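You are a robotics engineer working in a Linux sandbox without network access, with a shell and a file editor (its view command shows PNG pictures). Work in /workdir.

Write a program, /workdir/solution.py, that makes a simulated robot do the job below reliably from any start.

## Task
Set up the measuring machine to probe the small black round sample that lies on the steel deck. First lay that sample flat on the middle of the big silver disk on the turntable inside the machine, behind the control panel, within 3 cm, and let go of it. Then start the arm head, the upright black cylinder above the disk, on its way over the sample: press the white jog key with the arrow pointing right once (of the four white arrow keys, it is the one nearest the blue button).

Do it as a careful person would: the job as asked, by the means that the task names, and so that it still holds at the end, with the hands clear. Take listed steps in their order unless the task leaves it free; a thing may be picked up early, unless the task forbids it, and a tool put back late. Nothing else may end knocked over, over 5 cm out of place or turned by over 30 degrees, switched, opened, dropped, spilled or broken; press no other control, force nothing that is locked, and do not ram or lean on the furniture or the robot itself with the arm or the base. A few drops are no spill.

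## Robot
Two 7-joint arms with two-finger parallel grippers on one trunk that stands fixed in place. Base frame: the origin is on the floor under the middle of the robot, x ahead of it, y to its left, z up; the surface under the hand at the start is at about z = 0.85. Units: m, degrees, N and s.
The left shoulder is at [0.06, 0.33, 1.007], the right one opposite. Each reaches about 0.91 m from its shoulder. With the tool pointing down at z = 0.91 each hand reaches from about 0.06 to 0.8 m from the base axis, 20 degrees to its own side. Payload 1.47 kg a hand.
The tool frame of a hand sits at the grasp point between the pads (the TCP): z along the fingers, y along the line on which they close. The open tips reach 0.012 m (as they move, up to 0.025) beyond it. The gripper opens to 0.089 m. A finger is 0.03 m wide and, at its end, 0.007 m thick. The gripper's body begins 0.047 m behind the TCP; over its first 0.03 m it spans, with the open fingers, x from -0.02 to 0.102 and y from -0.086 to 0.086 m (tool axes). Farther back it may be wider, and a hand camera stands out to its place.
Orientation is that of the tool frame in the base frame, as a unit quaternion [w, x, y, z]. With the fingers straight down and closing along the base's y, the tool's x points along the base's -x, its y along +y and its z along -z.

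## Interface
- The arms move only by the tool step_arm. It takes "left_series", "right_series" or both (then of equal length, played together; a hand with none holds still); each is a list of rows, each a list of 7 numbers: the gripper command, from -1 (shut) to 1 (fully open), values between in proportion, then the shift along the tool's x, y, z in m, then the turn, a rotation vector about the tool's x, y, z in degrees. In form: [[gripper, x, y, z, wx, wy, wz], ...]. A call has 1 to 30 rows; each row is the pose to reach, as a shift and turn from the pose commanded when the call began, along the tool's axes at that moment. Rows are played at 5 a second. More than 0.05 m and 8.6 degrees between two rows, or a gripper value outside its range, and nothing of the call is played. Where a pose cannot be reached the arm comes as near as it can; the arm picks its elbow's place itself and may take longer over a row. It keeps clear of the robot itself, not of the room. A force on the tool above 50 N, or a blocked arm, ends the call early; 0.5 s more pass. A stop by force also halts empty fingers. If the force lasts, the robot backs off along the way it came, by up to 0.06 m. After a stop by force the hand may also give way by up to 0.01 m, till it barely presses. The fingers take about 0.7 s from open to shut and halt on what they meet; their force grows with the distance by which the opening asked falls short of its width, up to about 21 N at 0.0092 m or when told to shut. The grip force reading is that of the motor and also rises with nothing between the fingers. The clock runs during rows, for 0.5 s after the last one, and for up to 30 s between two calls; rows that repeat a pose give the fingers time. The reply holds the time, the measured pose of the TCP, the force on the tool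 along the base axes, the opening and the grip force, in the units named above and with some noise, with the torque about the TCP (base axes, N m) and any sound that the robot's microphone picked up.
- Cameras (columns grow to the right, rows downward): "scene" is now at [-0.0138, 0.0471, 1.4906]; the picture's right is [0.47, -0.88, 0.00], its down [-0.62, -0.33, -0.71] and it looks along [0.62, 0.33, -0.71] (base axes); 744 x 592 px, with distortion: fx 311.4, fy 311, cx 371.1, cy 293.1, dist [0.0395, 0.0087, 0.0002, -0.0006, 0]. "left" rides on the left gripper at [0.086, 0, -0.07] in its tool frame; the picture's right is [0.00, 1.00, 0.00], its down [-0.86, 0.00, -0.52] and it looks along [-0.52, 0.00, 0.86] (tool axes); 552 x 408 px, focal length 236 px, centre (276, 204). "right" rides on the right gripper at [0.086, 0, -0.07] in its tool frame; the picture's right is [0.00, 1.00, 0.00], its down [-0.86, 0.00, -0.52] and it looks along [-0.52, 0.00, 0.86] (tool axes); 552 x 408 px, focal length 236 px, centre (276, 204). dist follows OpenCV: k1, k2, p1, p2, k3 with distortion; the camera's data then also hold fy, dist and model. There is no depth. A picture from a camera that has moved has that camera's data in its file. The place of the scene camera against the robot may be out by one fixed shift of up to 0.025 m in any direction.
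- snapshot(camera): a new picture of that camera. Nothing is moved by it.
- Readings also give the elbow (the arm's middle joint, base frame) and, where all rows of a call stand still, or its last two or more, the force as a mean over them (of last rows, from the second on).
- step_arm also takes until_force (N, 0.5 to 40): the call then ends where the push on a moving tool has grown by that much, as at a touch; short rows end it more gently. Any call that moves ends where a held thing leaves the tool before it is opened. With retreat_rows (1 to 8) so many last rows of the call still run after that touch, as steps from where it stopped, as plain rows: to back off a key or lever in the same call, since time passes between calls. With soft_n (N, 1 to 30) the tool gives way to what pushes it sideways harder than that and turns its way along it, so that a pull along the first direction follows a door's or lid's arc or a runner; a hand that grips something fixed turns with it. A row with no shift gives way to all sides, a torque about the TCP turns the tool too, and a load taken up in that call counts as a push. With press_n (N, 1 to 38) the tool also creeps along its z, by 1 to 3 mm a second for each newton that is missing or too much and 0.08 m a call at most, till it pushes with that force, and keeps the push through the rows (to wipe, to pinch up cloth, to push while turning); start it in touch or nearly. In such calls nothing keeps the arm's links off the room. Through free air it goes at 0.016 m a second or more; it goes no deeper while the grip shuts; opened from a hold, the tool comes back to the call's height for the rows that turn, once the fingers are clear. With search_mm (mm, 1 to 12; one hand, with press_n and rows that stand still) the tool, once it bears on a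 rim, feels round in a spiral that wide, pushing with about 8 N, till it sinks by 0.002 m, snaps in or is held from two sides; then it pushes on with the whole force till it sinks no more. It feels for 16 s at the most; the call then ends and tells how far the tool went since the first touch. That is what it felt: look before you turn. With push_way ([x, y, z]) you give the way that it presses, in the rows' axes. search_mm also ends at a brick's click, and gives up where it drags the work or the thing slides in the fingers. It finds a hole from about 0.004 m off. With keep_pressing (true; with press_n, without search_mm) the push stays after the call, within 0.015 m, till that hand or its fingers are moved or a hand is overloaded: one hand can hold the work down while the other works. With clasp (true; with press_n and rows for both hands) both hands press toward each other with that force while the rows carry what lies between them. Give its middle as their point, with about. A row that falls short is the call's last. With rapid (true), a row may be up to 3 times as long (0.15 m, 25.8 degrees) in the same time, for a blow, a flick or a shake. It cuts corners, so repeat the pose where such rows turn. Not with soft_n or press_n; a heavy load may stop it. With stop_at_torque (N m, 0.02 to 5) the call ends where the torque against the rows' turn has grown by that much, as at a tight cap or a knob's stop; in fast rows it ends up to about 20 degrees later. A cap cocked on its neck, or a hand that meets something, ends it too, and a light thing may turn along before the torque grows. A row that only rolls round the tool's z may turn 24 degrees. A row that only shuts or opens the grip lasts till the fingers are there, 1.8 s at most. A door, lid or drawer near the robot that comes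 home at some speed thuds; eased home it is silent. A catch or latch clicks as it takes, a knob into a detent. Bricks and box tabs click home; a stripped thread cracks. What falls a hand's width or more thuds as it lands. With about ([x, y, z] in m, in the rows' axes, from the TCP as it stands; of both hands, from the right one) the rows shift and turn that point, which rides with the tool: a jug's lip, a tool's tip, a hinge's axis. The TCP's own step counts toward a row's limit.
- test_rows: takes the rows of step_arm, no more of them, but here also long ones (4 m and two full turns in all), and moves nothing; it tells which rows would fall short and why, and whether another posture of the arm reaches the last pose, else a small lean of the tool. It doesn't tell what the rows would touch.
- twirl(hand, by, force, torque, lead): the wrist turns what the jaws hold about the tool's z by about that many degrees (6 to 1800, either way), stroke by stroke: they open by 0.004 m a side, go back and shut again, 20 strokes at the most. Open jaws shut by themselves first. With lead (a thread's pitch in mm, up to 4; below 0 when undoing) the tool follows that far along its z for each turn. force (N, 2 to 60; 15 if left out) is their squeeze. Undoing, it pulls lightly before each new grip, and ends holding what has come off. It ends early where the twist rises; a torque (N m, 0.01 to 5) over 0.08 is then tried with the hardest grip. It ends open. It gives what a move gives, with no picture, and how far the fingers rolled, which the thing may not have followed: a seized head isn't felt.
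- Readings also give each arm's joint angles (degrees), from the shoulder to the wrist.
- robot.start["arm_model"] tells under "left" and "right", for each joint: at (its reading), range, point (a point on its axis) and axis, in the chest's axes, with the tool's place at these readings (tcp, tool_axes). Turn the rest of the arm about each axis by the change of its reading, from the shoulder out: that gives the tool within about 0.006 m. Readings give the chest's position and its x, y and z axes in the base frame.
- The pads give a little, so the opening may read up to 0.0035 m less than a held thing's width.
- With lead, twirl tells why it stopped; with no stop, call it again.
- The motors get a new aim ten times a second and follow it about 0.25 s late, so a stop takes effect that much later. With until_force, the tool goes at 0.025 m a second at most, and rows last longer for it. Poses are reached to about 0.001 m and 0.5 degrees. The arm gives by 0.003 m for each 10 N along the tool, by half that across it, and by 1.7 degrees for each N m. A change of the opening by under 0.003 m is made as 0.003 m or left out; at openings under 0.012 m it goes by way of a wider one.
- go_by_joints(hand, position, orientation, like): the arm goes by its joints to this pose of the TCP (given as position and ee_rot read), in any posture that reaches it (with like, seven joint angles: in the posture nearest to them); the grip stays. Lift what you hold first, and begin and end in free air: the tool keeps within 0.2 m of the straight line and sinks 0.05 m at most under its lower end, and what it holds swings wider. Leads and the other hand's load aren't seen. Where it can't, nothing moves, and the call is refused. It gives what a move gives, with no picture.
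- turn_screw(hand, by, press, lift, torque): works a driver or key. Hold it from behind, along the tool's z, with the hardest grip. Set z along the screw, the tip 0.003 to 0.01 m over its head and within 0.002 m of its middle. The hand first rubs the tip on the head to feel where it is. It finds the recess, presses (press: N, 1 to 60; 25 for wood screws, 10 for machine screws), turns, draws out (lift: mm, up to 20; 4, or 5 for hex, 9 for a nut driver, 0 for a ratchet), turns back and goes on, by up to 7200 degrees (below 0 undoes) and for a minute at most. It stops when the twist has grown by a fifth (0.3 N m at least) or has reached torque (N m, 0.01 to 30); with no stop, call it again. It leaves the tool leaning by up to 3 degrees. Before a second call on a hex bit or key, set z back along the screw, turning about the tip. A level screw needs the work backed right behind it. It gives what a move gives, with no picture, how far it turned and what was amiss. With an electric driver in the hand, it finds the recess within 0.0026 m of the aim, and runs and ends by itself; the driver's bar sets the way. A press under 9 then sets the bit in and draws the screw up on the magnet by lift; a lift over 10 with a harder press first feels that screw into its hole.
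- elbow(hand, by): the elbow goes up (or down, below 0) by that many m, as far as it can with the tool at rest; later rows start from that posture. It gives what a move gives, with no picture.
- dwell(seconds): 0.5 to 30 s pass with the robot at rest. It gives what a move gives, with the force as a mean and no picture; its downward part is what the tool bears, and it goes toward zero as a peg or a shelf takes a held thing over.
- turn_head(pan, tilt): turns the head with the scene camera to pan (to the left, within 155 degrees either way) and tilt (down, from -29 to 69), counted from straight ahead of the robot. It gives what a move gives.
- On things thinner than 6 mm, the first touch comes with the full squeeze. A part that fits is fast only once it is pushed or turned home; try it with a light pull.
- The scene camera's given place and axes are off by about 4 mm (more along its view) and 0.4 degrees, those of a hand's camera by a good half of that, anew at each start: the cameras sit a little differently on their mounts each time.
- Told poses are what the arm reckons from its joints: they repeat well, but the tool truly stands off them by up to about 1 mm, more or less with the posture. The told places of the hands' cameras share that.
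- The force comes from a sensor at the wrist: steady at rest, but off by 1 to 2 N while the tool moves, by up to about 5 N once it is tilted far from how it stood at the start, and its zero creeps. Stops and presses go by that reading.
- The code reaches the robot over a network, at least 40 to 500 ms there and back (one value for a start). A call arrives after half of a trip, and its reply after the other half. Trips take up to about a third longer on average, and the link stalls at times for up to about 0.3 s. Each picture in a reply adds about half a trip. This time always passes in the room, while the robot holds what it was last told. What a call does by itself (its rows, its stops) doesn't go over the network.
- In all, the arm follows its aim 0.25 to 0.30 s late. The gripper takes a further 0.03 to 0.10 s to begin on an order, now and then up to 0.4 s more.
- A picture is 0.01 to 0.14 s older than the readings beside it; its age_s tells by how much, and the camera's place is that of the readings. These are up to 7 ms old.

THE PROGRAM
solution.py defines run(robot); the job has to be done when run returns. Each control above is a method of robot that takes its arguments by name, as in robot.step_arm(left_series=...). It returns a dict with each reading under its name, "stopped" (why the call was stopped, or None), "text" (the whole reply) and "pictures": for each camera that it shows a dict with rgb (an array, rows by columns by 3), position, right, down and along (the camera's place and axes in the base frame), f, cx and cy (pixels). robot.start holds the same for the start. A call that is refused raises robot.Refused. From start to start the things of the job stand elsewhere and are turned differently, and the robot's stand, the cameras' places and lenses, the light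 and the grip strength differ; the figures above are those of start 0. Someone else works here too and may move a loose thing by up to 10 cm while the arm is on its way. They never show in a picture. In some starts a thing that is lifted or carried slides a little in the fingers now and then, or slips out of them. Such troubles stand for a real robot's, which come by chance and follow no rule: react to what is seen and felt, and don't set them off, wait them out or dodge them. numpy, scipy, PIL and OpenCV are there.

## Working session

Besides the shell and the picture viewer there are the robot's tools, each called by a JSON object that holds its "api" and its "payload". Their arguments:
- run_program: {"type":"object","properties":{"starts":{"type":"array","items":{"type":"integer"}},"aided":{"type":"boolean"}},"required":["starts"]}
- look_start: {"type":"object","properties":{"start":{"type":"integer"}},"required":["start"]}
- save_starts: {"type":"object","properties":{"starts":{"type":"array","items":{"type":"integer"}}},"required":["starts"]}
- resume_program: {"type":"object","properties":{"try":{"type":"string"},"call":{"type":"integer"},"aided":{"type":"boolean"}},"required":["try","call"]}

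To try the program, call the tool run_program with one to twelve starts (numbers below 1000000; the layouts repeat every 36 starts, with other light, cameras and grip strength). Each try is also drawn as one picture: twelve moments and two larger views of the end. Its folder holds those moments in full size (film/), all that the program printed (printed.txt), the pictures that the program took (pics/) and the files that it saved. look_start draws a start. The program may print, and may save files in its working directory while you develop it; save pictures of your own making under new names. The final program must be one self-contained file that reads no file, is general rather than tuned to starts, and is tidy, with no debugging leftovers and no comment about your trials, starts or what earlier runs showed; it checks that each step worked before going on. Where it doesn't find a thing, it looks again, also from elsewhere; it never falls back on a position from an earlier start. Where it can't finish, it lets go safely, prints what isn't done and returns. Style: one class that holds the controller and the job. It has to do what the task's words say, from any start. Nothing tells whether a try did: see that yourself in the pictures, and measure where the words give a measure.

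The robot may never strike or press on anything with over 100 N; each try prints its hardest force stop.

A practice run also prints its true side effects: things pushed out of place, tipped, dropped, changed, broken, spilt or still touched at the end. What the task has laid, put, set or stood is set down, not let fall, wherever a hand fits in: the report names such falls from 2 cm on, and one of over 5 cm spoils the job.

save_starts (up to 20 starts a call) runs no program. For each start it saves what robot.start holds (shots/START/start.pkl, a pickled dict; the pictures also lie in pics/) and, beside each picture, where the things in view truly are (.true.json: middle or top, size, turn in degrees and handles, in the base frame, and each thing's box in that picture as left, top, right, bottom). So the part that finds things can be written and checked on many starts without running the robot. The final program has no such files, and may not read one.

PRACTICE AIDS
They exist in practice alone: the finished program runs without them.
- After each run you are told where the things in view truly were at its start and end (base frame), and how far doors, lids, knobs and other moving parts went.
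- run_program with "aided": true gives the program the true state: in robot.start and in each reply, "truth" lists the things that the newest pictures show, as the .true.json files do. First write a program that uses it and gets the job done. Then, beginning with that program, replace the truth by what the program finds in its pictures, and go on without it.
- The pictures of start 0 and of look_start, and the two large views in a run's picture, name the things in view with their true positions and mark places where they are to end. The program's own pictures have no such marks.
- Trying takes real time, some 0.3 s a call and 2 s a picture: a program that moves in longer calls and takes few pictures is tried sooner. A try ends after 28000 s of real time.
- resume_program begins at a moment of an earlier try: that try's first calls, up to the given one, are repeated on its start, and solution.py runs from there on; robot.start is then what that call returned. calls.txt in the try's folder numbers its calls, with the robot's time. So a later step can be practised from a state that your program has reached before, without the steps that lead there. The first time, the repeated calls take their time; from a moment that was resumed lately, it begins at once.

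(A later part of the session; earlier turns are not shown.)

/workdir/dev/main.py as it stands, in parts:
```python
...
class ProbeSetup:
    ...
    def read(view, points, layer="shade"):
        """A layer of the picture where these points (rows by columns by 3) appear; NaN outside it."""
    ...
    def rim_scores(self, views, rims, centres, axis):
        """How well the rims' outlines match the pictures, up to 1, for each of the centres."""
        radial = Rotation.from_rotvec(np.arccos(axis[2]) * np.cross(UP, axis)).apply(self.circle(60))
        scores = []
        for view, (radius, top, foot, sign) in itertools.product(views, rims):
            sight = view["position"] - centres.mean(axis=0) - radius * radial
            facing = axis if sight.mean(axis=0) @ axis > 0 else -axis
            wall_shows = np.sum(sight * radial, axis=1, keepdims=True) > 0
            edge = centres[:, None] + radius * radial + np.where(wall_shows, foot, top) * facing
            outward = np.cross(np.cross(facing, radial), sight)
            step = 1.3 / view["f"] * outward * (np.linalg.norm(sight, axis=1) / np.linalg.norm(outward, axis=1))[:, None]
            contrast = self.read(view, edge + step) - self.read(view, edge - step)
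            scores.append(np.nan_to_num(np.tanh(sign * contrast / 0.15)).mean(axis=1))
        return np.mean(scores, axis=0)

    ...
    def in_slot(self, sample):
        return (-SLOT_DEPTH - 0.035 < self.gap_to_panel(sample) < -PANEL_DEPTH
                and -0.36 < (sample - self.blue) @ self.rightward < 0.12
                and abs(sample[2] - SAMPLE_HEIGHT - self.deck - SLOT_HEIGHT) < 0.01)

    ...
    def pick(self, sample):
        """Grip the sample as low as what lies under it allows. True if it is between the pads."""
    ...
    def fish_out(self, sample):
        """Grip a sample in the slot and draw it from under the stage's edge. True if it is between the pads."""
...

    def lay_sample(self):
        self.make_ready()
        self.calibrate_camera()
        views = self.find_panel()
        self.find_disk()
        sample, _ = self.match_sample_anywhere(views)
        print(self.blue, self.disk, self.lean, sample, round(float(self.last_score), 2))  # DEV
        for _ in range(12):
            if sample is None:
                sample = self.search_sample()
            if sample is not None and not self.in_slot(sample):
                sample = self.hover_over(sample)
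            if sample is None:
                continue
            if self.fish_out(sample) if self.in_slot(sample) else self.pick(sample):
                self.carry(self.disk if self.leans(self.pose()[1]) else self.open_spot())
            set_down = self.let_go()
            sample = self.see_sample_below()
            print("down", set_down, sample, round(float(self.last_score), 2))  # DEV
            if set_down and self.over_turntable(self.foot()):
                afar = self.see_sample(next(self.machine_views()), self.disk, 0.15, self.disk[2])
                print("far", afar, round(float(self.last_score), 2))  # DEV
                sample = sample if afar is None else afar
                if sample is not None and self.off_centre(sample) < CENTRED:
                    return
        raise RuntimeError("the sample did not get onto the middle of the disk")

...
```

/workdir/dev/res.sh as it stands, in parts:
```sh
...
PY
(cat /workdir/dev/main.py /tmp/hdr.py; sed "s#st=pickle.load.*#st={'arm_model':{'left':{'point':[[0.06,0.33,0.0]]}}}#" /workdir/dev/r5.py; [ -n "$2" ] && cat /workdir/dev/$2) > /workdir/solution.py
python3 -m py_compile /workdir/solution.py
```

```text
truly, at the start (base frame, m): graphite sample middle [0.347, 0.199, 0.857], turned -17.0 degrees; middle of the circular disk top [0.9, 0.232, 0.998], turned -90.0 degrees; jog right key middle [0.472, 0.228, 0.885], slid to -0.0 (shut 0.0, open 0.002); scan key middle [0.468, 0.015, 0.885], slid to -0.0 (shut 0.0, open 0.002); measure key middle [0.468, 0.065, 0.885], slid to -0.0 (shut 0.0, open 0.002); zero key middle [0.468, 0.115, 0.885], slid to -0.0 (shut 0.0, open 0.002); jog down key middle [0.454, 0.264, 0.885], slid to -0.0 (shut 0.0, open 0.002); emergency stop middle [0.547, 0.022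, 0.905], slid to -0.0 (shut 0.0, open 0.006); jog left key middle [0.472, 0.3, 0.885], slid to -0.0 (shut 0.0, open 0.002); spray bottle trigger middle [0.54, -0.303, 1.075], turned to -0.0 degrees (shut 0.0, open 20.0); jog up key middle [0.493, 0.264, 0.885], slid to -0.0 (shut 0.0, open 0.002); home key middle [0.468, 0.165, 0.885], slid to -0.0 (shut 0.0, open 0.002); alumina sample middle [0.477, -0.139, 0.859], turned -90.0 degrees; speed dial middle [0.487, 0.362, 0.89], turned to 60.0 degrees (shut 0.0, open 120.0); steel sample middle [0.539, -0.108, 0.858], turned -90.0 degrees; sample tray middle [0.508, -0.17, 0.854], turned -90.0 degrees
truly, at the end (base frame, m): graphite sample middle [0.899, 0.231, 1.005], turned 26.0 degrees; middle of the circular disk top [0.9, 0.232, 0.998], turned -90.0 degrees; jog right key middle [0.472, 0.228, 0.885], slid to -0.0 (shut 0.0, open 0.002); jog down key middle [0.454, 0.264, 0.885], slid to -0.0 (shut 0.0, open 0.002); home key middle [0.468, 0.165, 0.885], slid to -0.0 (shut 0.0, open 0.002); jog left key middle [0.472, 0.3, 0.885], slid to -0.0 (shut 0.0, open 0.002); jog up key middle [0.493, 0.264, 0.885], slid to -0.0 (shut 0.0, open 0.002); zero key middle [0.468, 0.115, 0.885], slid to -0.0 (shut 0.0, open 0.002); speed dial middle [0.487, 0.362, 0.89], turned to 60.0 degrees (shut 0.0, open 120.0); measure key middle [0.468, 0.065, 0.885], slid to -0.0 (shut 0.0, open 0.002); spray bottle trigger middle [0.54, -0.303, 1.075], turned to -0.0 degrees (shut 0.0, open 20.0); scan key middle [0.468, 0.015, 0.885], slid to -0.0 (shut 0.0, open 0.002); emergency stop middle [0.547, 0.022, 0.905], slid to -0.0 (shut 0.0, open 0.006); axis dial middle [0.487, 0.458, 0.89], turned to 0.0 degrees (shut 0.0, open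 120.0); mains switch middle [0.557, 0.455, 0.89], turned to 90.0 degrees (shut 0.0, open 90.0); front disk clamp middle [0.738, 0.239, 1.002], turned to 0.0 degrees (shut 0.0, open 90.0)
truly, parts that move: jog right key slides from 0 (shut) to 2 (open) mm: -0 at the start, -0 to -0 on the way, -0 at the end; scan key slides from 0 (shut) to 2 (open) mm: -0 at the start, -0 to -0 on the way, -0 at the end; measure key slides from 0 (shut) to 2 (open) mm: -0 at the start, -0 to -0 on the way, -0 at the end; zero key slides from 0 (shut) to 2 (open) mm: -0 at the start, -0 to -0 on the way, -0 at the end; jog down key slides from 0 (shut) to 2 (open) mm: -0 at the start, -0 to -0 on the way, -0 at the end; emergency stop slides from 0 (shut) to 6 (open) mm: -0 at the start, -0 to -0 on the way, -0 at the end; jog left key slides from 0 (shut) to 2 (open) mm: -0 at the start, -0 to -0 on the way, -0 at the end; spray bottle trigger turns from 0 (shut) to 20 (open) degrees: -0 at the start, -0 to -0 on the way, -0 at the end
mount [ 0.3 -0.3  4.2] 0.94
[0.4688 0.1649 0.8862] [0.9018 0.2309 0.9972] 45 [0.3477 0.1998 0.8622] 1.0
hover [0.3472 0.1988 0.8622] 1.0 24.7
floor 0.8505 None 1.0
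leg [0.348 0.199 0.868] 0.0396 0.0396 34.1
leg [0.352 0.08  0.868] 0.0396 0.0396 35.7
leg [ 0.358 -0.025  0.869] 0.0396 0.0396 37.3
down True [ 0.3589 -0.0253  0.8645] 0.94
hover [ 0.3584 -0.0273  0.8645] 0.99 45.8
floor 0.8509 [ 0.3579 -0.0273  0.8649] 0.97
leg [ 0.357 -0.027  0.869] 0.0396 0.0396 56.0
leg [0.901 0.231 1.016] 0.0396 0.0396 61.5
down True [0.9014 0.2306 1.0112] 1.0
far [0.9003 0.2309 1.0112] 0.98
key [0.4724 0.2285 0.8862] click 1337

start 21: the program ran to its end; ended at 79 s after 54 calls; force stops 0; side effects: none; picture: runs/021_start21/film.png
truly, at the start (base frame, m): graphite sample middle [0.388, 0.158, 0.857], turned -177.0 degrees; middle of the circular disk top [0.9, 0.232, 0.998], turned -90.0 degrees; jog right key middle [0.472, 0.228, 0.885], slid to -0.0 (shut 0.0, open 0.002); jog down key middle [0.454, 0.264, 0.885], slid to -0.0 (shut 0.0, open 0.002); jog left key middle [0.472, 0.3, 0.885], slid to -0.0 (shut 0.0, open 0.002); jog up key middle [0.493, 0.264, 0.885], slid to -0.0 (shut 0.0, open 0.002); speed dial middle [0.487, 0.362, 0.89], turned to 60.0 degrees (shut 0.0, open 120.0); home key middle [0.468, 0.165, 0.885], slid to -0.0 (shut 0.0, open 0.002); zero key middle [0.468, 0.115, 0.885], slid to -0.0 (shut 0.0, open 0.002); axis dial middle [0.487, 0.458, 0.89], turned to 0.0 degrees (shut 0.0, open 120.0); scan key middle [0.468, 0.015, 0.885], slid to -0.0 (shut 0.0, open 0.002); measure key middle [0.468, 0.065, 0.885], slid to -0.0 (shut 0.0, open 0.002); mains switch middle [0.557, 0.455, 0.89], turned to 90.0 degrees (shut 0.0, open 90.0); emergency stop middle [0.547, 0.022, 0.905], slid to -0.0 (shut 0.0, open 0.006); spray bottle trigger middle [0.54, -0.303, 1.075], turned to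 -0.0 degrees (shut 0.0, open 20.0); alumina sample middle [0.477, -0.139, 0.859], turned -90.0 degrees
truly, at the end (base frame, m): graphite sample middle [0.899, 0.232, 1.005], turned -128.0 degrees; middle of the circular disk top [0.9, 0.232, 0.998], turned -90.0 degrees; jog right key middle [0.472, 0.228, 0.885], slid to -0.0 (shut 0.0, open 0.002); jog down key middle [0.454, 0.264, 0.885], slid to -0.0 (shut 0.0, open 0.002); home key middle [0.468, 0.165, 0.885], slid to -0.0 (shut 0.0, open 0.002); jog left key middle [0.472, 0.3, 0.885], slid to -0.0 (shut 0.0, open 0.002); jog up key middle [0.493, 0.264, 0.885], slid to -0.0 (shut 0.0, open 0.002); zero key middle [0.468, 0.115, 0.885], slid to -0.0 (shut 0.0, open 0.002); speed dial middle [0.487, 0.362, 0.89], turned to 60.0 degrees (shut 0.0, open 120.0); measure key middle [0.468, 0.065, 0.885], slid to -0.0 (shut 0.0, open 0.002); spray bottle trigger middle [0.54, -0.303, 1.075], turned to -0.0 degrees (shut 0.0, open 20.0); scan key middle [0.468, 0.015, 0.885], slid to -0.0 (shut 0.0, open 0.002); emergency stop middle [0.547, 0.022, 0.905], slid to -0.0 (shut 0.0, open 0.006); axis dial middle [0.487, 0.458, 0.89], turned to 0.0 degrees (shut 0.0, open 120.0); mains switch middle [0.557, 0.455, 0.89], turned to 90.0 degrees (shut 0.0, open 90.0); front disk clamp middle [0.738, 0.239, 1.002], turned to 0.0 degrees (shut 0.0, open 90.0)
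truly, parts that move: jog right key slides from 0 (shut) to 2 (open) mm: -0 at the start, -0 to -0 on the way, -0 at the end; jog down key slides from 0 (shut) to 2 (open) mm: -0 at the start, -0 to -0 on the way, -0 at the end; jog left key slides from 0 (shut) to 2 (open) mm: -0 at the start, -0 to -0 on the way, -0 at the end; jog up key slides from 0 (shut) to 2 (open) mm: -0 at the start, -0 to -0 on the way, -0 at the end; speed dial turns from 0 (shut) to 120 (open) degrees: 60 at the start, 60 to 60 on the way, 60 at the end; home key slides from 0 (shut) to 2 (open) mm: -0 at the start, -0 to -0 on the way, -0 at the end; zero key slides from 0 (shut) to 2 (open) mm: -0 at the start, -0 to -0 on the way, -0 at the end; axis dial turns from 0 (shut) to 120 (open) degrees: 0 at the start, 0 to 0 on the way, 0 at the end
mount [-3.  -1.5  2.7] 0.96
[0.4675 0.1631 0.8891] [0.902  0.2305 0.9981] 45 [0.3879 0.1569 0.8651] 1.0
hover [0.3879 0.1574 0.8651] 0.99 21.4
floor 0.851 None 0.99
leg [0.388 0.157 0.869] 0.0397 0.0397 30.7
leg [ 0.356 -0.027  0.87 ] 0.0397 0.0391 32.7
down True [ 0.357 -0.027  0.865] 0.99
hover [ 0.3595 -0.027   0.865 ] 0.99 40.4
floor 0.8516 [ 0.359  -0.027   0.8656] 0.83
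leg [ 0.359 -0.027  0.869] 0.0397 0.0397 49.4
leg [0.902 0.23  1.019] 0.0397 0.0381 54.8
down True [0.9002 0.2312 1.0121] 1.0
far [0.901  0.2315 1.0121] 1.0
key [0.4723 0.2276 0.8891] click 2845

start 22: the program ran to its end; ended at 83 s after 56 calls; force stops 0; side effects: none; picture: runs/021_start22/film.png
truly, at the start (base frame, m): graphite sample middle [0.349, 0.203, 0.857], turned 96.0 degrees; middle of the circular disk top [0.9, 0.232, 0.998], turned -90.0 degrees; jog right key middle [0.472, 0.228, 0.885], slid to -0.0 (shut 0.0, open 0.002); axis dial middle [0.487, 0.458, 0.89], turned to 0.0 degrees (shut 0.0, open 120.0); mains switch middle [0.557, 0.455, 0.89], turned to 90.0 degrees (shut 0.0, open 90.0); speed dial middle [0.487, 0.362, 0.89], turned to 60.0 degrees (shut 0.0, open 120.0); jog left key middle [0.472, 0.3, 0.885], slid to -0.0 (shut 0.0, open 0.002); jog down key middle [0.454, 0.264, 0.885], slid to -0.0 (shut 0.0, open 0.002); jog up key middle [0.493, 0.264, 0.885], slid to -0.0 (shut 0.0, open 0.002); scan key middle [0.468, 0.015, 0.885], slid to -0.0 (shut 0.0, open 0.002); microfibre cloth middle [0.514, 0.672, 0.853], its own corners [[0.449, 0.742, 0.853], [0.446, 0.612, 0.855], [0.575, 0.604, 0.853], [0.578, 0.734, 0.853]], 100% lying open; measure key middle [0.468, 0.065, 0.885], slid to -0.0 (shut 0.0, open 0.002); zero key middle [0.468, 0.115, 0.885], slid to -0.0 (shut 0.0, open 0.002); second belt pulley middle [0.798, 0.456, 0.963], turned to 0.0 degrees (shut 0.0, open 360.0); emergency stop middle [0.547, 0.022, 0.905], slid to -0.0 (shut 0.0, open 0.006); front disk clamp middle [0.738, 0.239, 1.002], turned to 0.0 degrees (shut 0.0, open 90.0)
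truly, at the end (base frame, m): graphite sample middle [0.9, 0.23, 1.005], turned 140.0 degrees; middle of the circular disk top [0.9, 0.232, 0.998], turned -90.0 degrees; jog right key middle [0.472, 0.228, 0.885], slid to -0.0 (shut 0.0, open 0.002); jog down key middle [0.454, 0.264, 0.885], slid to -0.0 (shut 0.0, open 0.002); home key middle [0.468, 0.165, 0.885], slid to -0.0 (shut 0.0, open 0.002); jog left key middle [0.472, 0.3, 0.885], slid to -0.0 (shut 0.0, open 0.002); jog up key middle [0.493, 0.264, 0.885], slid to -0.0 (shut 0.0, open 0.002); zero key middle [0.468, 0.115, 0.885], slid to -0.0 (shut 0.0, open 0.002); speed dial middle [0.487, 0.362, 0.89], turned to 60.0 degrees (shut 0.0, open 120.0); measure key middle [0.468, 0.065, 0.885], slid to -0.0 (shut 0.0, open 0.002); spray bottle trigger middle [0.54, -0.303, 1.075], turned to -0.0 degrees (shut 0.0, open 20.0); scan key middle [0.468, 0.015, 0.885], slid to -0.0 (shut 0.0, open 0.002); emergency stop middle [0.547, 0.022, 0.905], slid to -0.0 (shut 0.0, open 0.006); axis dial middle [0.487, 0.458, 0.89], turned to 0.0 degrees (shut 0.0, open 120.0); mains switch middle [0.557, 0.455, 0.89], turned to 90.0 degrees (shut 0.0, open 90.0); front disk clamp middle [0.738, 0.239, 1.002], turned to 0.0 degrees (shut 0.0, open 90.0)
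truly, parts that move: jog right key slides from 0 (shut) to 2 (open) mm: -0 at the start, -0 to -0 on the way, -0 at the end; axis dial turns from 0 (shut) to 120 (open) degrees: 0 at the start, 0 to 0 on the way, 0 at the end; mains switch turns from 0 (shut) to 90 (open) degrees: 90 at the start, 90 to 90 on the way, 90 at the end; speed dial turns from 0 (shut) to 120 (open) degrees: 60 at the start, 60 to 60 on the way, 60 at the end; jog left key slides from 0 (shut) to 2 (open) mm: -0 at the start, -0 to -0 on the way, -0 at the end; jog down key slides from 0 (shut) to 2 (open) mm: -0 at the start, -0 to -0 on the way, -0 at the end; jog up key slides from 0 (shut) to 2 (open) mm: -0 at the start, -0 to -0 on the way, -0 at the end; scan key slides from 0 (shut) to 2 (open) mm: -0 at the start, -0 to -0 on the way, -0 at the end
mount [-1.5  1.2  3. ] 0.93
[0.4679 0.1642 0.886 ] [0.9019 0.2298 0.994 ] 45 [0.3486 0.2021 0.862 ] 1.0
hover [0.3481 0.2026 0.862 ] 1.0 21.7
floor 0.8501 None 1.0
leg [0.348 0.203 0.867] 0.0392 0.0392 30.0
leg [0.353 0.084 0.868] 0.0392 0.0392 32.1
leg [ 0.358 -0.022  0.868] 0.0392 0.0392 33.5
down True [ 0.3584 -0.0214  0.8641] 0.99
hover [ 0.3599 -0.0214  0.8641] 0.99 41.8
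floor 0.8508 [ 0.3599 -0.0214  0.8648] 0.91
leg [ 0.36  -0.021  0.869] 0.0396 0.0396 50.4
leg [0.901 0.229 1.013] 0.0396 0.0396 56.3
down True [0.9005 0.2289 1.008 ] 1.0
far [0.9029 0.2283 1.008 ] 1.0
key [0.4717 0.2281 0.886 ] click 259

start 23: the program ran to its end; ended at 95 s after 66 calls; force stops 0; side effects: none; picture: runs/021_start23/film.png
truly, at the start (base frame, m): graphite sample middle [0.357, 0.104, 0.857], turned 103.0 degrees; middle of the circular disk top [0.9, 0.182, 0.998], turned -90.0 degrees; jog right key middle [0.472, 0.178, 0.885], slid to -0.0 (shut 0.0, open 0.002); scan key middle [0.468, -0.035, 0.885], slid to -0.0 (shut 0.0, open 0.002); measure key middle [0.468, 0.015, 0.885], slid to -0.0 (shut 0.0, open 0.002); emergency stop middle [0.547, -0.028, 0.905], slid to -0.0 (shut 0.0, open 0.006); zero key middle [0.468, 0.065, 0.885], slid to -0.0 (shut 0.0, open 0.002); spray bottle trigger middle [0.54, -0.353, 1.075], turned to -0.0 degrees (shut 0.0, open 20.0); alumina sample middle [0.477, -0.189, 0.859], turned -90.0 degrees; jog down key middle [0.454, 0.214, 0.885], slid to -0.0 (shut 0.0, open 0.002); jog left key middle [0.472, 0.25, 0.885], slid to -0.0 (shut 0.0, open 0.002); home key middle [0.468, 0.115, 0.885], slid to -0.0 (shut 0.0, open 0.002); steel sample middle [0.539, -0.158, 0.858], turned -90.0 degrees; speed dial middle [0.487, 0.312, 0.89], turned to 60.0 degrees (shut 0.0, open 120.0); jog up key middle [0.493, 0.214, 0.885], slid to -0.0 (shut 0.0, open 0.002); sample tray middle [0.508, -0.22, 0.854], turned -90.0 degrees
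truly, at the end (base frame, m): graphite sample middle [0.902, 0.185, 1.005], turned 144.0 degrees; middle of the circular disk top [0.9, 0.182, 0.998], turned -90.0 degrees; jog right key middle [0.472, 0.178, 0.885], slid to -0.0 (shut 0.0, open 0.002); jog down key middle [0.454, 0.214, 0.885], slid to -0.0 (shut 0.0, open 0.002); jog left key middle [0.472, 0.25, 0.885], slid to -0.0 (shut 0.0, open 0.002); jog up key middle [0.493, 0.214, 0.885], slid to -0.0 (shut 0.0, open 0.002); speed dial middle [0.487, 0.312, 0.89], turned to 60.0 degrees (shut 0.0, open 120.0); home key middle [0.468, 0.115, 0.885], slid to -0.0 (shut 0.0, open 0.002); zero key middle [0.468, 0.065, 0.885], slid to -0.0 (shut 0.0, open 0.002); spray bottle trigger middle [0.54, -0.353, 1.075], turned to -0.0 degrees (shut 0.0, open 20.0); axis dial middle [0.487, 0.408, 0.89], turned to 0.0 degrees (shut 0.0, open 120.0); measure key middle [0.468, 0.015, 0.885], slid to -0.0 (shut 0.0, open 0.002); mains switch middle [0.557, 0.405, 0.89], turned to 90.0 degrees (shut 0.0, open 90.0); scan key middle [0.468, -0.035, 0.885], slid to -0.0 (shut 0.0, open 0.002); emergency stop middle [0.547, -0.028, 0.905], slid to -0.0 (shut 0.0, open 0.006); front disk clamp middle [0.738, 0.189, 1.002], turned to 0.0 degrees (shut 0.0, open 90.0)
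truly, parts that move: jog right key slides from 0 (shut) to 2 (open) mm: -0 at the start, -0 to -0 on the way, -0 at the end; scan key slides from 0 (shut) to 2 (open) mm: -0 at the start, -0 to -0 on the way, -0 at the end; measure key slides from 0 (shut) to 2 (open) mm: -0 at the start, -0 to -0 on the way, -0 at the end; emergency stop slides from 0 (shut) to 6 (open) mm: -0 at the start, -0 to -0 on the way, -0 at the end; zero key slides from 0 (shut) to 2 (open) mm: -0 at the start, -0 to -0 on the way, -0 at the end; spray bottle trigger turns from 0 (shut) to 20 (open) degrees: -0 at the start, -0 to -0 on the way, -0 at the end; jog down key slides from 0 (shut) to 2 (open) mm: -0 at the start, -0 to -0 on the way, -0 at the end; jog left key slides from 0 (shut) to 2 (open) mm: -0 at the start, -0 to -0 on the way, -0 at the end
mount [-1.5  2.1  3.3] 0.96
[0.4679 0.1148 0.8863] [0.9024 0.1826 0.9953] 45 [0.3565 0.1043 0.8623] 1.0
hover [0.3565 0.1038 0.8623] 1.0 21.7
floor 0.8505 None 1.0
leg [0.356 0.104 0.869] 0.0395 0.0395 30.3
leg [ 0.358 -0.015  0.869] 0.0395 0.0 31.7
down False [0.3591 0.0459 0.8645] 0.99
hover [0.3586 0.0469 0.8645] 0.99 37.8
floor 0.8503 None 0.99
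leg [ 0.356 -0.025  0.869] 0.0395 0.0395 46.8
down True [ 0.3564 -0.0255  0.8643] 0.97
hover [ 0.3569 -0.0255  0.8643] 1.0 54.8
floor 0.8509 [ 0.3559 -0.026   0.8649] 0.92
leg [ 0.356 -0.026  0.869] 0.0393 0.0393 63.4
leg [0.903 0.185 1.011] 0.0393 0.0387 68.5
down True [0.9038 0.1845 1.0093] 1.0
far [0.9059 0.1836 1.0093] 0.99
key [0.4724 0.1786 0.8863] click 402

start 24: the program ran to its end; ended at 90 s after 67 calls; force stops 0; side effects: none; picture: runs/021_start24/film.png
truly, at the start (base frame, m): graphite sample middle [0.363, 0.114, 0.857], turned -142.0 degrees; middle of the circular disk top [0.9, 0.232, 0.998], turned -90.0 degrees; jog right key middle [0.472, 0.228, 0.885], slid to -0.0 (shut 0.0, open 0.002); scan key middle [0.468, 0.015, 0.885], slid to -0.0 (shut 0.0, open 0.002); measure key middle [0.468, 0.065, 0.885], slid to -0.0 (shut 0.0, open 0.002); zero key middle [0.468, 0.115, 0.885], slid to -0.0 (shut 0.0, open 0.002); emergency stop middle [0.547, 0.022, 0.905], slid to -0.0 (shut 0.0, open 0.006); alumina sample middle [0.477, -0.139, 0.859], turned -90.0 degrees; spray bottle trigger middle [0.54, -0.303, 1.075], turned to -0.0 degrees (shut 0.0, open 20.0); home key middle [0.468, 0.165, 0.885], slid to -0.0 (shut 0.0, open 0.002); jog down key middle [0.454, 0.264, 0.885], slid to -0.0 (shut 0.0, open 0.002); jog left key middle [0.472, 0.3, 0.885], slid to -0.0 (shut 0.0, open 0.002); steel sample middle [0.539, -0.108, 0.858], turned -90.0 degrees; jog up key middle [0.493, 0.264, 0.885], slid to -0.0 (shut 0.0, open 0.002); sample tray middle [0.508, -0.17, 0.854], turned -90.0 degrees; speed dial middle [0.487, 0.362, 0.89], turned to 60.0 degrees (shut 0.0, open 120.0)
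truly, at the end (base frame, m): graphite sample middle [0.902, 0.23, 1.005], turned -100.0 degrees; middle of the circular disk top [0.9, 0.232, 0.998], turned -90.0 degrees; jog right key middle [0.472, 0.228, 0.885], slid to -0.0 (shut 0.0, open 0.002); jog down key middle [0.454, 0.264, 0.885], slid to -0.0 (shut 0.0, open 0.002); home key middle [0.468, 0.165, 0.885], slid to -0.0 (shut 0.0, open 0.002); jog left key middle [0.472, 0.3, 0.885], slid to -0.0 (shut 0.0, open 0.002); jog up key middle [0.493, 0.264, 0.885], slid to -0.0 (shut 0.0, open 0.002); zero key middle [0.468, 0.115, 0.885], slid to -0.0 (shut 0.0, open 0.002); speed dial middle [0.487, 0.362, 0.89], turned to 60.0 degrees (shut 0.0, open 120.0); measure key middle [0.468, 0.065, 0.885], slid to -0.0 (shut 0.0, open 0.002); spray bottle trigger middle [0.54, -0.303, 1.075], turned to -0.0 degrees (shut 0.0, open 20.0); scan key middle [0.468, 0.015, 0.885], slid to -0.0 (shut 0.0, open 0.002); emergency stop middle [0.547, 0.022, 0.905], slid to -0.0 (shut 0.0, open 0.006); axis dial middle [0.487, 0.458, 0.89], turned to 0.0 degrees (shut 0.0, open 120.0); mains switch middle [0.557, 0.455, 0.89], turned to 90.0 degrees (shut 0.0, open 90.0); front disk clamp middle [0.738, 0.239, 1.002], turned to 0.0 degrees (shut 0.0, open 90.0)
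truly, parts that move: jog right key slides from 0 (shut) to 2 (open) mm: -0 at the start, -0 to -0 on the way, -0 at the end; scan key slides from 0 (shut) to 2 (open) mm: -0 at the start, -0 to -0 on the way, -0 at the end; measure key slides from 0 (shut) to 2 (open) mm: -0 at the start, -0 to -0 on the way, -0 at the end; zero key slides from 0 (shut) to 2 (open) mm: -0 at the start, -0 to -0 on the way, -0 at the end; emergency stop slides from 0 (shut) to 6 (open) mm: -0 at the start, -0 to -0 on the way, -0 at the end; spray bottle trigger turns from 0 (shut) to 20 (open) degrees: -0 at the start, -0 to -0 on the way, -0 at the end; home key slides from 0 (shut) to 2 (open) mm: -0 at the start, -0 to -0 on the way, -0 at the end; jog down key slides from 0 (shut) to 2 (open) mm: -0 at the start, -0 to -0 on the way, -0 at the end
mount [-1.8 -0.6  2.7] 0.96
[0.4686 0.1657 0.8868] [0.9026 0.2336 0.9968] 45 [0.3638 0.115  0.8628] 1.0
hover [0.3543 0.1405 0.8628] 1.0 21.0
hover None 0.5 21.9
search (array([0.3317, 0.2082, 0.8628]), np.float32(0.9997345)) 0.9997345
hover [0.3307 0.2067 0.8628] 1.0 32.8
floor 0.8504 None 1.0
leg [0.33  0.207 0.869] 0.0396 0.0396 41.1
leg [0.344 0.089 0.868] 0.0396 0.0396 42.4
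leg [ 0.357 -0.024  0.869] 0.0396 0.0396 44.0
down True [ 0.3602 -0.0244  0.8644] 0.96
hover [ 0.3617 -0.0254  0.8644] 0.99 51.5
floor 0.8506 [ 0.3602 -0.0254  0.8646] 0.79
leg [ 0.36  -0.025  0.868] 0.0396 0.0396 59.9
leg [0.903 0.231 1.017] 0.0396 0.0396 65.2
down True [0.9046 0.2312 1.0108] 1.0
far [0.9046 0.2321 1.0108] 0.99
key [0.472  0.229  0.8868] click 1940
```

```bash
cd /workdir; python3 - <<'EOF'
p='/workdir/dev/main.py'
s=open(p).read()
def rep(a,b):
    global s
    assert s.count(a)==1,(a,s.count(a))
    s=s.replace(a,b)
rep('''            if self.fish_out(sample) if self.in_slot(sample) else self.pick(sample):
''','''            take = self.fish_out if self.in_slot(sample) else self.pick
            if take(sample):
''')
open(p,'w').write(s)
EOF
grep -v '# DEV' dev/main.py > solution.py; python3 -m py_compile solution.py; awk 'length>120{print FILENAME": "FNR": "length}' solution.py; python3 -m pyflakes solution.py 2>&1 | head; wc -l solution.py; sed -n 1,70p solution.py; sed -n 395,490p solution.py
```

```text
solution.py: 296: 121
python3.13: No module named pyflakes
753 solution.py
"""Lay the black sample on the middle of the turntable's disk, then press the jog-right key once.

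The left hand does the work and measures everything with its own camera. The disk lies so deep in
the machine that the hand reaches it only when it leans forward, so the sample has to be gripped
with that same lean to come down flat. Where there is no room to lean, the upright hand first sets
the sample down on an open spot of the deck. The sample is carried low; if it slides in the pads it
is set down and gripped anew, and if it is lost it is looked for and picked up again.
"""
import itertools

import cv2
import numpy as np
from scipy.spatial.distance import cdist
from scipy.spatial.transform import Rotation

UP = np.array([0.0, 0.0, 1.0])
LEVEL = np.array([1.0, 1.0, 0.0])

# The gripper. TIP_REACH: how far the tips stand beyond the TCP, against the opening.
FULL_OPENING = 0.089
GRASP_OPENING = 0.062
FINGER_WIDTH = 0.029
TIP_REACH = ([0.0, 0.04, 0.055, 0.07, 0.089], [0.0245, 0.0242, 0.0218, 0.0186, 0.012])

# Round things are known by their rims: (radius, top, foot, sign). Top and foot count along the axis
# from the thing's reference point; the sign is +1 where the outside is brighter than the inside.
SAMPLE_RADIUS = 0.02
SAMPLE_HEIGHT = 0.014
RING_RADIUS = 0.191
SAMPLE_RIMS = [(SAMPLE_RADIUS, 0.0, -SAMPLE_HEIGHT, 1)]
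STANDING_RIMS = [(SAMPLE_RADIUS, SAMPLE_HEIGHT / 2, -SAMPLE_HEIGHT / 2, 1)]
TURNTABLE_RIMS = [(0.15, 0.0, -0.003, -1), (0.154, -0.021, -0.021, 1), (RING_RADIUS, -0.019, -0.019, -1)]

# The machine's build. BUTTONS: hue range in degrees and distance to the right of the blue button.
# KEYS: where the keys and dials sit, ahead and to the right of the blue button.
BUTTONS = {"blue": (195, 240, 0.0), "green": (120, 175, 0.10), "yellow": (30, 60, 0.15)}
KEYS = np.array([(0, 0), (0, 0.05), (0, 0.10), (0, 0.15), (0.004, -0.063), (-0.014, -0.099), (0.025, -0.099),
                 (0.004, -0.135), (0.019, -0.197), (0.019, -0.293)])
PANEL_FRONT = 0.031     # before the blue button
PANEL_DEPTH = 0.145     # from its front to its back
SLOT_DEPTH = 0.169      # from the panel's front to the middle of the slot between it and the stage
SLOT_HEIGHT = 0.024     # above the deck: the slot's floor
PANEL_HEIGHT = 0.029    # above the deck
KEY_HEIGHT = 0.038      # above the deck
DISPLAY_HEIGHT = 0.065  # above the deck
STAGE_HEIGHT = 0.092    # above the deck: the plate under the turntable
CLAMP_HEIGHT = 0.012    # above the disk
FREE_RADIUS = 0.10      # this much of the disk is clear of the clamps
DECK_DEPTH = 0.22       # before the panel
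NOMINAL_DECK = 0.85

# What a carried sample has to clear: (from this gap to the panel's front on, height above the deck).
TERRACES = [(0.018, KEY_HEIGHT), (-0.075, DISPLAY_HEIGHT), (-0.165, STAGE_HEIGHT)]

# The leaning hand needs this distance from its shoulder and from the panel's front.
LEAN_RADIUS = 0.42
LEAN_CLEARANCE = 0.055

CLEAR_MATCH = 0.85
CARRY_HEIGHT = 0.018
CENTRED = 0.02
SLIDE_SIGN = 0.0005     # the jaws close by more than this when the sample slides toward the tips


class ProbeSetup:
    """The controller and the job. A step that cannot be done raises RuntimeError."""

    def __init__(self, robot):
        self.robot = robot
        self.state = dict(robot.start)
            axes = self.reaching(disk)
            poses = self.steps([(disk - self.tip(axes) + 0.055 * UP, axes)], speed=0.2)
            if "fall short" not in self.robot.test_rows(left_series=self.rows(poses))["text"]:
                self.disk = disk
                return
        raise RuntimeError("the disk is out of reach")

    def match_sample(self, views, around, half, heights):
        """The middle of the sample's top, a plain, dark grey round of the right size, and its score; or None and 0."""
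        face = self.grid(np.zeros(3), 0.014, 0.001)
        inside = np.linalg.norm(face, axis=-1) < 0.014
        plane = face[inside] + UP
        flatten = np.linalg.pinv(plane)
        limits = [np.percentile(view["shade"], 75) - 0.3 for view in views]

        def plausible(centre):
            for view, limit in zip(views, limits):
                shade = cv2.GaussianBlur(self.read(view, centre + face), (0, 0), 1.5)[inside]
                pattern = shade - plane @ (flatten @ shade)
                red, _, blue = self.read(view, centre + face, "colour")[inside].mean(axis=0)
                if not (pattern.std() < 0.1 and shade.mean() < limit and red < blue + 0.06):
                    return False
            return self.could_lie(centre)

        centre, score = self.find_round(views, SAMPLE_RIMS, around, half, heights, 0.002, plausible)
        # On the panel a part of the outline is lost against the dark keys and the display.
        return (centre, score) if score > 0.65 or (score > 0.5 and self.on_panel(centre)) else (None, 0.0)

    def match_sample_anywhere(self, views):
        """The same at any height, in two pictures. Near a known surface the sample is taken to lie on that."""
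        around = np.mean([view["position"] + 0.3 * view["along"] for view in views], axis=0)
        sample, score = self.match_sample(views, around, 0.3, np.arange(self.deck + 0.008, self.disk[2] + 0.03, 0.006))
        if sample is not None:
            for surface in (self.deck, self.deck + STAGE_HEIGHT, self.disk[2]):
                if abs(sample[2] - SAMPLE_HEIGHT - surface) < 0.009:
                    sample[2] = surface + SAMPLE_HEIGHT
            if self.on_panel(sample):
                sample[2] = max(sample[2], self.deck + PANEL_HEIGHT + SAMPLE_HEIGHT)
        return sample, score

    def see_sample(self, view, around, half, surface):
        """The sample in one picture, lying on a surface of this height; or None."""
        return self.match_sample([view], around, half, [surface + SAMPLE_HEIGHT])[0]

    def see_sample_on_edge(self, views):
        """The middle and the axis of a sample that stands on the deck like a wheel; or None."""
        fits = [(*self.find_round(views, STANDING_RIMS, views[0]["position"], 0.3, [self.deck + SAMPLE_RADIUS], 0.002,
                                  lambda centre: 0.005 < self.gap_to_panel(centre) < DECK_DEPTH, axis), axis)
                for axis in self.circle(32)[:16]]
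        centre, score, axis = max(fits, key=lambda fit: fit[1])
        return (centre, axis) if score > CLEAR_MATCH else None

    def see_sample_below(self):
        """The sample on the deck or on the disk, whichever lies under the hand; or None."""
        surface = self.disk[2] if self.over_turntable(self.foot()) else self.deck
        return self.see_sample(self.look(), self.foot(), 0.12, surface)

    def search_sample(self):
        """Look for the sample all along its way, first on the hand's side of the panel. Tips it flat if it stands."""
        rounds = [self.deck_views(), self.slot_views(), self.machine_views()]
        if self.gap_to_panel(self.foot()) < -0.12:
            rounds.reverse()
        self.rise(self.disk[2] + 0.06)
        self.grip(FULL_OPENING)
        matches = []
        for views in itertools.chain(*map(self.pairs, rounds)):
            matches.append(self.match_sample_anywhere(views))
            if matches[-1][1] > CLEAR_MATCH:
                break
            standing = self.see_sample_on_edge(views)
            if standing is not None:
                self.tip_over(*standing)
                return self.see_sample_below()
        sample, _ = max(matches, key=lambda match: match[1])
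        if sample is None:
            raise RuntimeError("the sample was not found")
        return sample

    def see_jog_key(self, view):
        """Of the four white keys with a black arrow, the one nearest the blue button; or None."""
        points = self.grid(self.blue, 0.2, 0.0005)
        plan = np.nan_to_num(self.read(view, points))
        paper = cv2.morphologyEx(plan, cv2.MORPH_CLOSE, np.ones((31, 31)))
        ink = cv2.morphologyEx((paper - plan > 0.45).astype(np.uint8), cv2.MORPH_OPEN, np.ones((5, 5)))
        collar = 0.0085 * self.circle(24)
        arrows = [spot for spot in self.blobs(ink, points, 2e-5, 1.2e-4)
                  if self.read(view, spot + collar[None]).min() > self.read(view, spot[None, None])[0, 0] + 0.45]
        for group in map(np.array, itertools.combinations(arrows, 4)):
            middle = group.mean(axis=0)
            group = group[np.argsort(np.linalg.norm(group - self.blue, axis=1))]
            opposite = np.linalg.norm(group[0] + group[3] - 2 * middle) < 0.008
            key = group[0] - middle
            if opposite and 0.02 < key @ self.rightward < 0.05 and abs(key @ self.ahead) < 0.008:
                return group[0]
        return None
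```

```bash
cd /workdir; python3 - <<'EOF'
p='/workdir/dev/main.py'
s=open(p).read()
def rep(a,b):
    global s
    assert s.count(a)==1,(a,s.count(a))
    s=s.replace(a,b)
rep('''            step = 1.3 / view["f"] * outward * (np.linalg.norm(sight, axis=1) / np.linalg.norm(outward, axis=1))[:, None]
''','''            outward /= np.linalg.norm(outward, axis=1, keepdims=True)
            step = 1.3 / view["f"] * np.linalg.norm(sight, axis=1, keepdims=True) * outward
''')
rep('''CLEAR_MATCH = 0.85
CARRY_HEIGHT = 0.018
CENTRED = 0.02
''','''CLEAR_MATCH = 0.85      # a rim score that leaves no doubt
CARRY_HEIGHT = 0.018    # of the sample above what lies below it
CENTRED = 0.02          # the sample is laid anew if it is seen farther than this from the disk's middle
''')
rep('''        """The middle of the sample's top, a plain, dark grey round of the right size, and its score; or None and 0."""''',
    '''        """Look for a plain, dark grey round of the sample's size. Gives the middle of its top or None, and a score."""''')
rep('''        """The same at any height, in two pictures. Near a known surface the sample is taken to lie on that."""''',
    '''        """Match the sample at any height, in two pictures. Near a known surface it is taken to lie on that."""''')
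rep('''        """Look for the sample all along its way, first on the hand's side of the panel. Tips it flat if it stands."""''',
    '''        """Look all along the sample's way, the hand's side first, for the best match. Tips it flat if it stands."""''')
rep('''    def lay_sample(self):
''','''    def lay_sample(self):
        """Move the sample, by as many grips as it takes, till it has been set down and seen on the disk's middle."""
''')
open(p,'w').write(s)
EOF
grep -v '# DEV' dev/main.py > solution.py; python3 -m py_compile solution.py; awk 'length>120{print FILENAME": "FNR": "length}' solution.py; grep -n "print\|last_score\|open(" solution.py; for c in $(grep -oE '^[A-Z_]+ =' solution.py | tr -d ' ='); do n=$(grep -c "\b$c\b" solution.py); [ $n -lt 2 ] && echo unused $c; done; for f in $(grep -oE 'def [a-z_]+' solution.py | cut -c5-); do n=$(grep -c "\b$f\b" solution.py); [ $n -lt 2 ] && echo unused $f; done; cp solution.py dev/final_1.py; md5sum solution.py
```

```text
747:            print(f"Not done: {'; '.join(left_to_do)} ({trouble}).")
751:            print(f"Not done: take the hand clear ({trouble}).")
unused __init__
cec980952eb3b7ce47b2e4e6379f7377  solution.py
```

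{"api": "run_program", "payload": {"starts": [25,26,27,28,29,30,31,32,33,34,35]}}

```text
start 25: the program ran to its end; ended at 90 s after 55 calls; force stops 0; side effects: none; picture: runs/022_start25/film.png
truly, at the start (base frame, m): graphite sample middle [0.339, 0.099, 0.857], turned 157.0 degrees; middle of the circular disk top [0.9, 0.182, 0.998], turned -90.0 degrees; jog right key middle [0.472, 0.178, 0.885], slid to -0.0 (shut 0.0, open 0.002); scan key middle [0.468, -0.035, 0.885], slid to -0.0 (shut 0.0, open 0.002); spray bottle trigger middle [0.54, -0.353, 1.075], turned to -0.0 degrees (shut 0.0, open 20.0); measure key middle [0.468, 0.015, 0.885], slid to -0.0 (shut 0.0, open 0.002); emergency stop middle [0.547, -0.028, 0.905], slid to -0.0 (shut 0.0, open 0.006); zero key middle [0.468, 0.065, 0.885], slid to -0.0 (shut 0.0, open 0.002); alumina sample middle [0.477, -0.189, 0.859], turned -90.0 degrees; home key middle [0.468, 0.115, 0.885], slid to -0.0 (shut 0.0, open 0.002); steel sample middle [0.539, -0.158, 0.858], turned -90.0 degrees; jog down key middle [0.454, 0.214, 0.885], slid to -0.0 (shut 0.0, open 0.002); jog left key middle [0.472, 0.25, 0.885], slid to -0.0 (shut 0.0, open 0.002); sample tray middle [0.508, -0.22, 0.854], turned -90.0 degrees; brass sample middle [0.539, -0.22, 0.859], turned -90.0 degrees; speed dial middle [0.487, 0.312, 0.89], turned to 60.0 degrees (shut 0.0, open 120.0)
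truly, at the end (base frame, m): graphite sample middle [0.902, 0.181, 1.005], turned -162.0 degrees; middle of the circular disk top [0.9, 0.182, 0.998], turned -90.0 degrees; jog right key middle [0.472, 0.178, 0.885], slid to -0.0 (shut 0.0, open 0.002); jog down key middle [0.454, 0.214, 0.885], slid to -0.0 (shut 0.0, open 0.002); jog left key middle [0.472, 0.25, 0.885], slid to -0.0 (shut 0.0, open 0.002); jog up key middle [0.493, 0.214, 0.885], slid to -0.0 (shut 0.0, open 0.002); speed dial middle [0.487, 0.312, 0.89], turned to 60.0 degrees (shut 0.0, open 120.0); home key middle [0.468, 0.115, 0.885], slid to -0.0 (shut 0.0, open 0.002); zero key middle [0.468, 0.065, 0.885], slid to -0.0 (shut 0.0, open 0.002); spray bottle trigger middle [0.54, -0.353, 1.075], turned to -0.0 degrees (shut 0.0, open 20.0); axis dial middle [0.487, 0.408, 0.89], turned to 0.0 degrees (shut 0.0, open 120.0); measure key middle [0.468, 0.015, 0.885], slid to -0.0 (shut 0.0, open 0.002); mains switch middle [0.557, 0.405, 0.89], turned to 90.0 degrees (shut 0.0, open 90.0); scan key middle [0.468, -0.035, 0.885], slid to -0.0 (shut 0.0, open 0.002); emergency stop middle [0.547, -0.028, 0.905], slid to -0.0 (shut 0.0, open 0.006); front disk clamp middle [0.738, 0.189, 1.002], turned to 0.0 degrees (shut 0.0, open 90.0)
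truly, parts that move: jog right key slides from 0 (shut) to 2 (open) mm: -0 at the start, -0 to -0 on the way, -0 at the end; scan key slides from 0 (shut) to 2 (open) mm: -0 at the start, -0 to -0 on the way, -0 at the end; spray bottle trigger turns from 0 (shut) to 20 (open) degrees: -0 at the start, -0 to -0 on the way, -0 at the end; measure key slides from 0 (shut) to 2 (open) mm: -0 at the start, -0 to -0 on the way, -0 at the end; emergency stop slides from 0 (shut) to 6 (open) mm: -0 at the start, -0 to -0 on the way, -0 at the end; zero key slides from 0 (shut) to 2 (open) mm: -0 at the start, -0 to -0 on the way, -0 at the end; home key slides from 0 (shut) to 2 (open) mm: -0 at the start, -0 to -0 on the way, -0 at the end; jog down key slides from 0 (shut) to 2 (open) mm: -0 at the start, -0 to -0 on the way, -0 at the end

start 26: the program ran to its end; ended at 86 s after 53 calls; force stops 0; side effects: none; picture: runs/022_start26/film.png
truly, at the start (base frame, m): graphite sample middle [0.412, 0.077, 0.857], turned 92.0 degrees; middle of the circular disk top [0.9, 0.182, 0.998], turned -90.0 degrees; jog right key middle [0.472, 0.178, 0.885], slid to -0.0 (shut 0.0, open 0.002); scan key middle [0.468, -0.035, 0.885], slid to -0.0 (shut 0.0, open 0.002); measure key middle [0.468, 0.015, 0.885], slid to -0.0 (shut 0.0, open 0.002); emergency stop middle [0.547, -0.028, 0.905], slid to -0.0 (shut 0.0, open 0.006); spray bottle trigger middle [0.54, -0.353, 1.075], turned to -0.0 degrees (shut 0.0, open 20.0); zero key middle [0.468, 0.065, 0.885], slid to -0.0 (shut 0.0, open 0.002); jog down key middle [0.454, 0.214, 0.885], slid to -0.0 (shut 0.0, open 0.002); jog left key middle [0.472, 0.25, 0.885], slid to -0.0 (shut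 0.0, open 0.002); speed dial middle [0.487, 0.312, 0.89], turned to 60.0 degrees (shut 0.0, open 120.0); home key middle [0.468, 0.115, 0.885], slid to -0.0 (shut 0.0, open 0.002); jog up key middle [0.493, 0.214, 0.885], slid to -0.0 (shut 0.0, open 0.002); alumina sample middle [0.477, -0.189, 0.859], turned -90.0 degrees; axis dial middle [0.487, 0.408, 0.89], turned to 0.0 degrees (shut 0.0, open 120.0); steel sample middle [0.539, -0.158, 0.858], turned -90.0 degrees
truly, at the end (base frame, m): graphite sample middle [0.901, 0.18, 1.005], turned 127.0 degrees; middle of the circular disk top [0.9, 0.182, 0.998], turned -90.0 degrees; jog right key middle [0.472, 0.178, 0.885], slid to -0.0 (shut 0.0, open 0.002); jog down key middle [0.454, 0.214, 0.885], slid to -0.0 (shut 0.0, open 0.002); jog left key middle [0.472, 0.25, 0.885], slid to -0.0 (shut 0.0, open 0.002); jog up key middle [0.493, 0.214, 0.885], slid to -0.0 (shut 0.0, open 0.002); speed dial middle [0.487, 0.312, 0.89], turned to 60.0 degrees (shut 0.0, open 120.0); home key middle [0.468, 0.115, 0.885], slid to -0.0 (shut 0.0, open 0.002); zero key middle [0.468, 0.065, 0.885], slid to -0.0 (shut 0.0, open 0.002); spray bottle trigger middle [0.54, -0.353, 1.075], turned to -0.0 degrees (shut 0.0, open 20.0); axis dial middle [0.487, 0.408, 0.89], turned to 0.0 degrees (shut 0.0, open 120.0); measure key middle [0.468, 0.015, 0.885], slid to -0.0 (shut 0.0, open 0.002); mains switch middle [0.557, 0.405, 0.89], turned to 90.0 degrees (shut 0.0, open 90.0); scan key middle [0.468, -0.035, 0.885], slid to -0.0 (shut 0.0, open 0.002); emergency stop middle [0.547, -0.028, 0.905], slid to -0.0 (shut 0.0, open 0.006); front disk clamp middle [0.738, 0.189, 1.002], turned to 0.0 degrees (shut 0.0,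 open 90.0)
truly, parts that move: jog right key slides from 0 (shut) to 2 (open) mm: -0 at the start, -0 to -0 on the way, -0 at the end; scan key slides from 0 (shut) to 2 (open) mm: -0 at the start, -0 to -0 on the way, -0 at the end; measure key slides from 0 (shut) to 2 (open) mm: -0 at the start, -0 to -0 on the way, -0 at the end; emergency stop slides from 0 (shut) to 6 (open) mm: -0 at the start, -0 to -0 on the way, -0 at the end; spray bottle trigger turns from 0 (shut) to 20 (open) degrees: -0 at the start, -0 to -0 on the way, -0 at the end; zero key slides from 0 (shut) to 2 (open) mm: -0 at the start, -0 to -0 on the way, -0 at the end; jog down key slides from 0 (shut) to 2 (open) mm: -0 at the start, -0 to -0 on the way, -0 at the end; jog left key slides from 0 (shut) to 2 (open) mm: -0 at the start, -0 to -0 on the way, -0 at the end

start 27: the program ran to its end; ended at 89 s after 58 calls; force stops 0; side effects: none; picture: runs/022_start27/film.png
truly, at the start (base frame, m): graphite sample middle [0.346, 0.132, 0.857], turned 176.0 degrees; middle of the circular disk top [0.9, 0.182, 0.998], turned -90.0 degrees; jog right key middle [0.472, 0.178, 0.885], slid to -0.0 (shut 0.0, open 0.002); scan key middle [0.468, -0.035, 0.885], slid to -0.0 (shut 0.0, open 0.002); speed dial middle [0.487, 0.312, 0.89], turned to 60.0 degrees (shut 0.0, open 120.0); measure key middle [0.468, 0.015, 0.885], slid to -0.0 (shut 0.0, open 0.002); jog left key middle [0.472, 0.25, 0.885], slid to -0.0 (shut 0.0, open 0.002); jog down key middle [0.454, 0.214, 0.885], slid to -0.0 (shut 0.0, open 0.002); zero key middle [0.468, 0.065, 0.885], slid to -0.0 (shut 0.0, open 0.002); emergency stop middle [0.547, -0.028, 0.905], slid to -0.0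 (shut 0.0, open 0.006); axis dial middle [0.487, 0.408, 0.89], turned to 0.0 degrees (shut 0.0, open 120.0); jog up key middle [0.493, 0.214, 0.885], slid to -0.0 (shut 0.0, open 0.002); home key middle [0.468, 0.115, 0.885], slid to -0.0 (shut 0.0, open 0.002); mains switch middle [0.557, 0.405, 0.89], turned to 90.0 degrees (shut 0.0, open 90.0); alumina sample middle [0.477, -0.189, 0.859], turned -90.0 degrees; steel sample middle [0.539, -0.158, 0.858], turned -90.0 degrees
truly, at the end (base frame, m): graphite sample middle [0.9, 0.181, 1.005], turned -144.0 degrees; middle of the circular disk top [0.9, 0.182, 0.998], turned -90.0 degrees; jog right key middle [0.472, 0.178, 0.885], slid to -0.0 (shut 0.0, open 0.002); jog down key middle [0.454, 0.214, 0.885], slid to -0.0 (shut 0.0, open 0.002); jog left key middle [0.472, 0.25, 0.885], slid to -0.0 (shut 0.0, open 0.002); jog up key middle [0.493, 0.214, 0.885], slid to -0.0 (shut 0.0, open 0.002); speed dial middle [0.487, 0.312, 0.89], turned to 60.0 degrees (shut 0.0, open 120.0); home key middle [0.468, 0.115, 0.885], slid to -0.0 (shut 0.0, open 0.002); zero key middle [0.468, 0.065, 0.885], slid to -0.0 (shut 0.0, open 0.002); spray bottle trigger middle [0.54, -0.353, 1.075], turned to -0.0 degrees (shut 0.0, open 20.0); axis dial middle [0.487, 0.408, 0.89], turned to 0.0 degrees (shut 0.0, open 120.0); measure key middle [0.468, 0.015, 0.885], slid to -0.0 (shut 0.0, open 0.002); mains switch middle [0.557, 0.405, 0.89], turned to 90.0 degrees (shut 0.0, open 90.0); scan key middle [0.468, -0.035, 0.885], slid to -0.0 (shut 0.0, open 0.002); emergency stop middle [0.547, -0.028, 0.905], slid to -0.0 (shut 0.0, open 0.006); front disk clamp middle [0.738, 0.189, 1.002], turned to 0.0 degrees (shut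 0.0, open 90.0)
truly, parts that move: jog right key slides from 0 (shut) to 2 (open) mm: -0 at the start, -0 to -0 on the way, -0 at the end; scan key slides from 0 (shut) to 2 (open) mm: -0 at the start, -0 to -0 on the way, -0 at the end; speed dial turns from 0 (shut) to 120 (open) degrees: 60 at the start, 60 to 60 on the way, 60 at the end; measure key slides from 0 (shut) to 2 (open) mm: -0 at the start, -0 to -0 on the way, -0 at the end; jog left key slides from 0 (shut) to 2 (open) mm: -0 at the start, -0 to -0 on the way, -0 at the end; jog down key slides from 0 (shut) to 2 (open) mm: -0 at the start, -0 to -0 on the way, -0 at the end; zero key slides from 0 (shut) to 2 (open) mm: -0 at the start, -0 to -0 on the way, -0 at the end; emergency stop slides from 0 (shut) to 6 (open) mm: -0 at the start, -0 to -0 on the way, -0 at the end

start 28: the program ran to its end; ended at 89 s after 54 calls; force stops 0; side effects: none; picture: runs/022_start28/film.png
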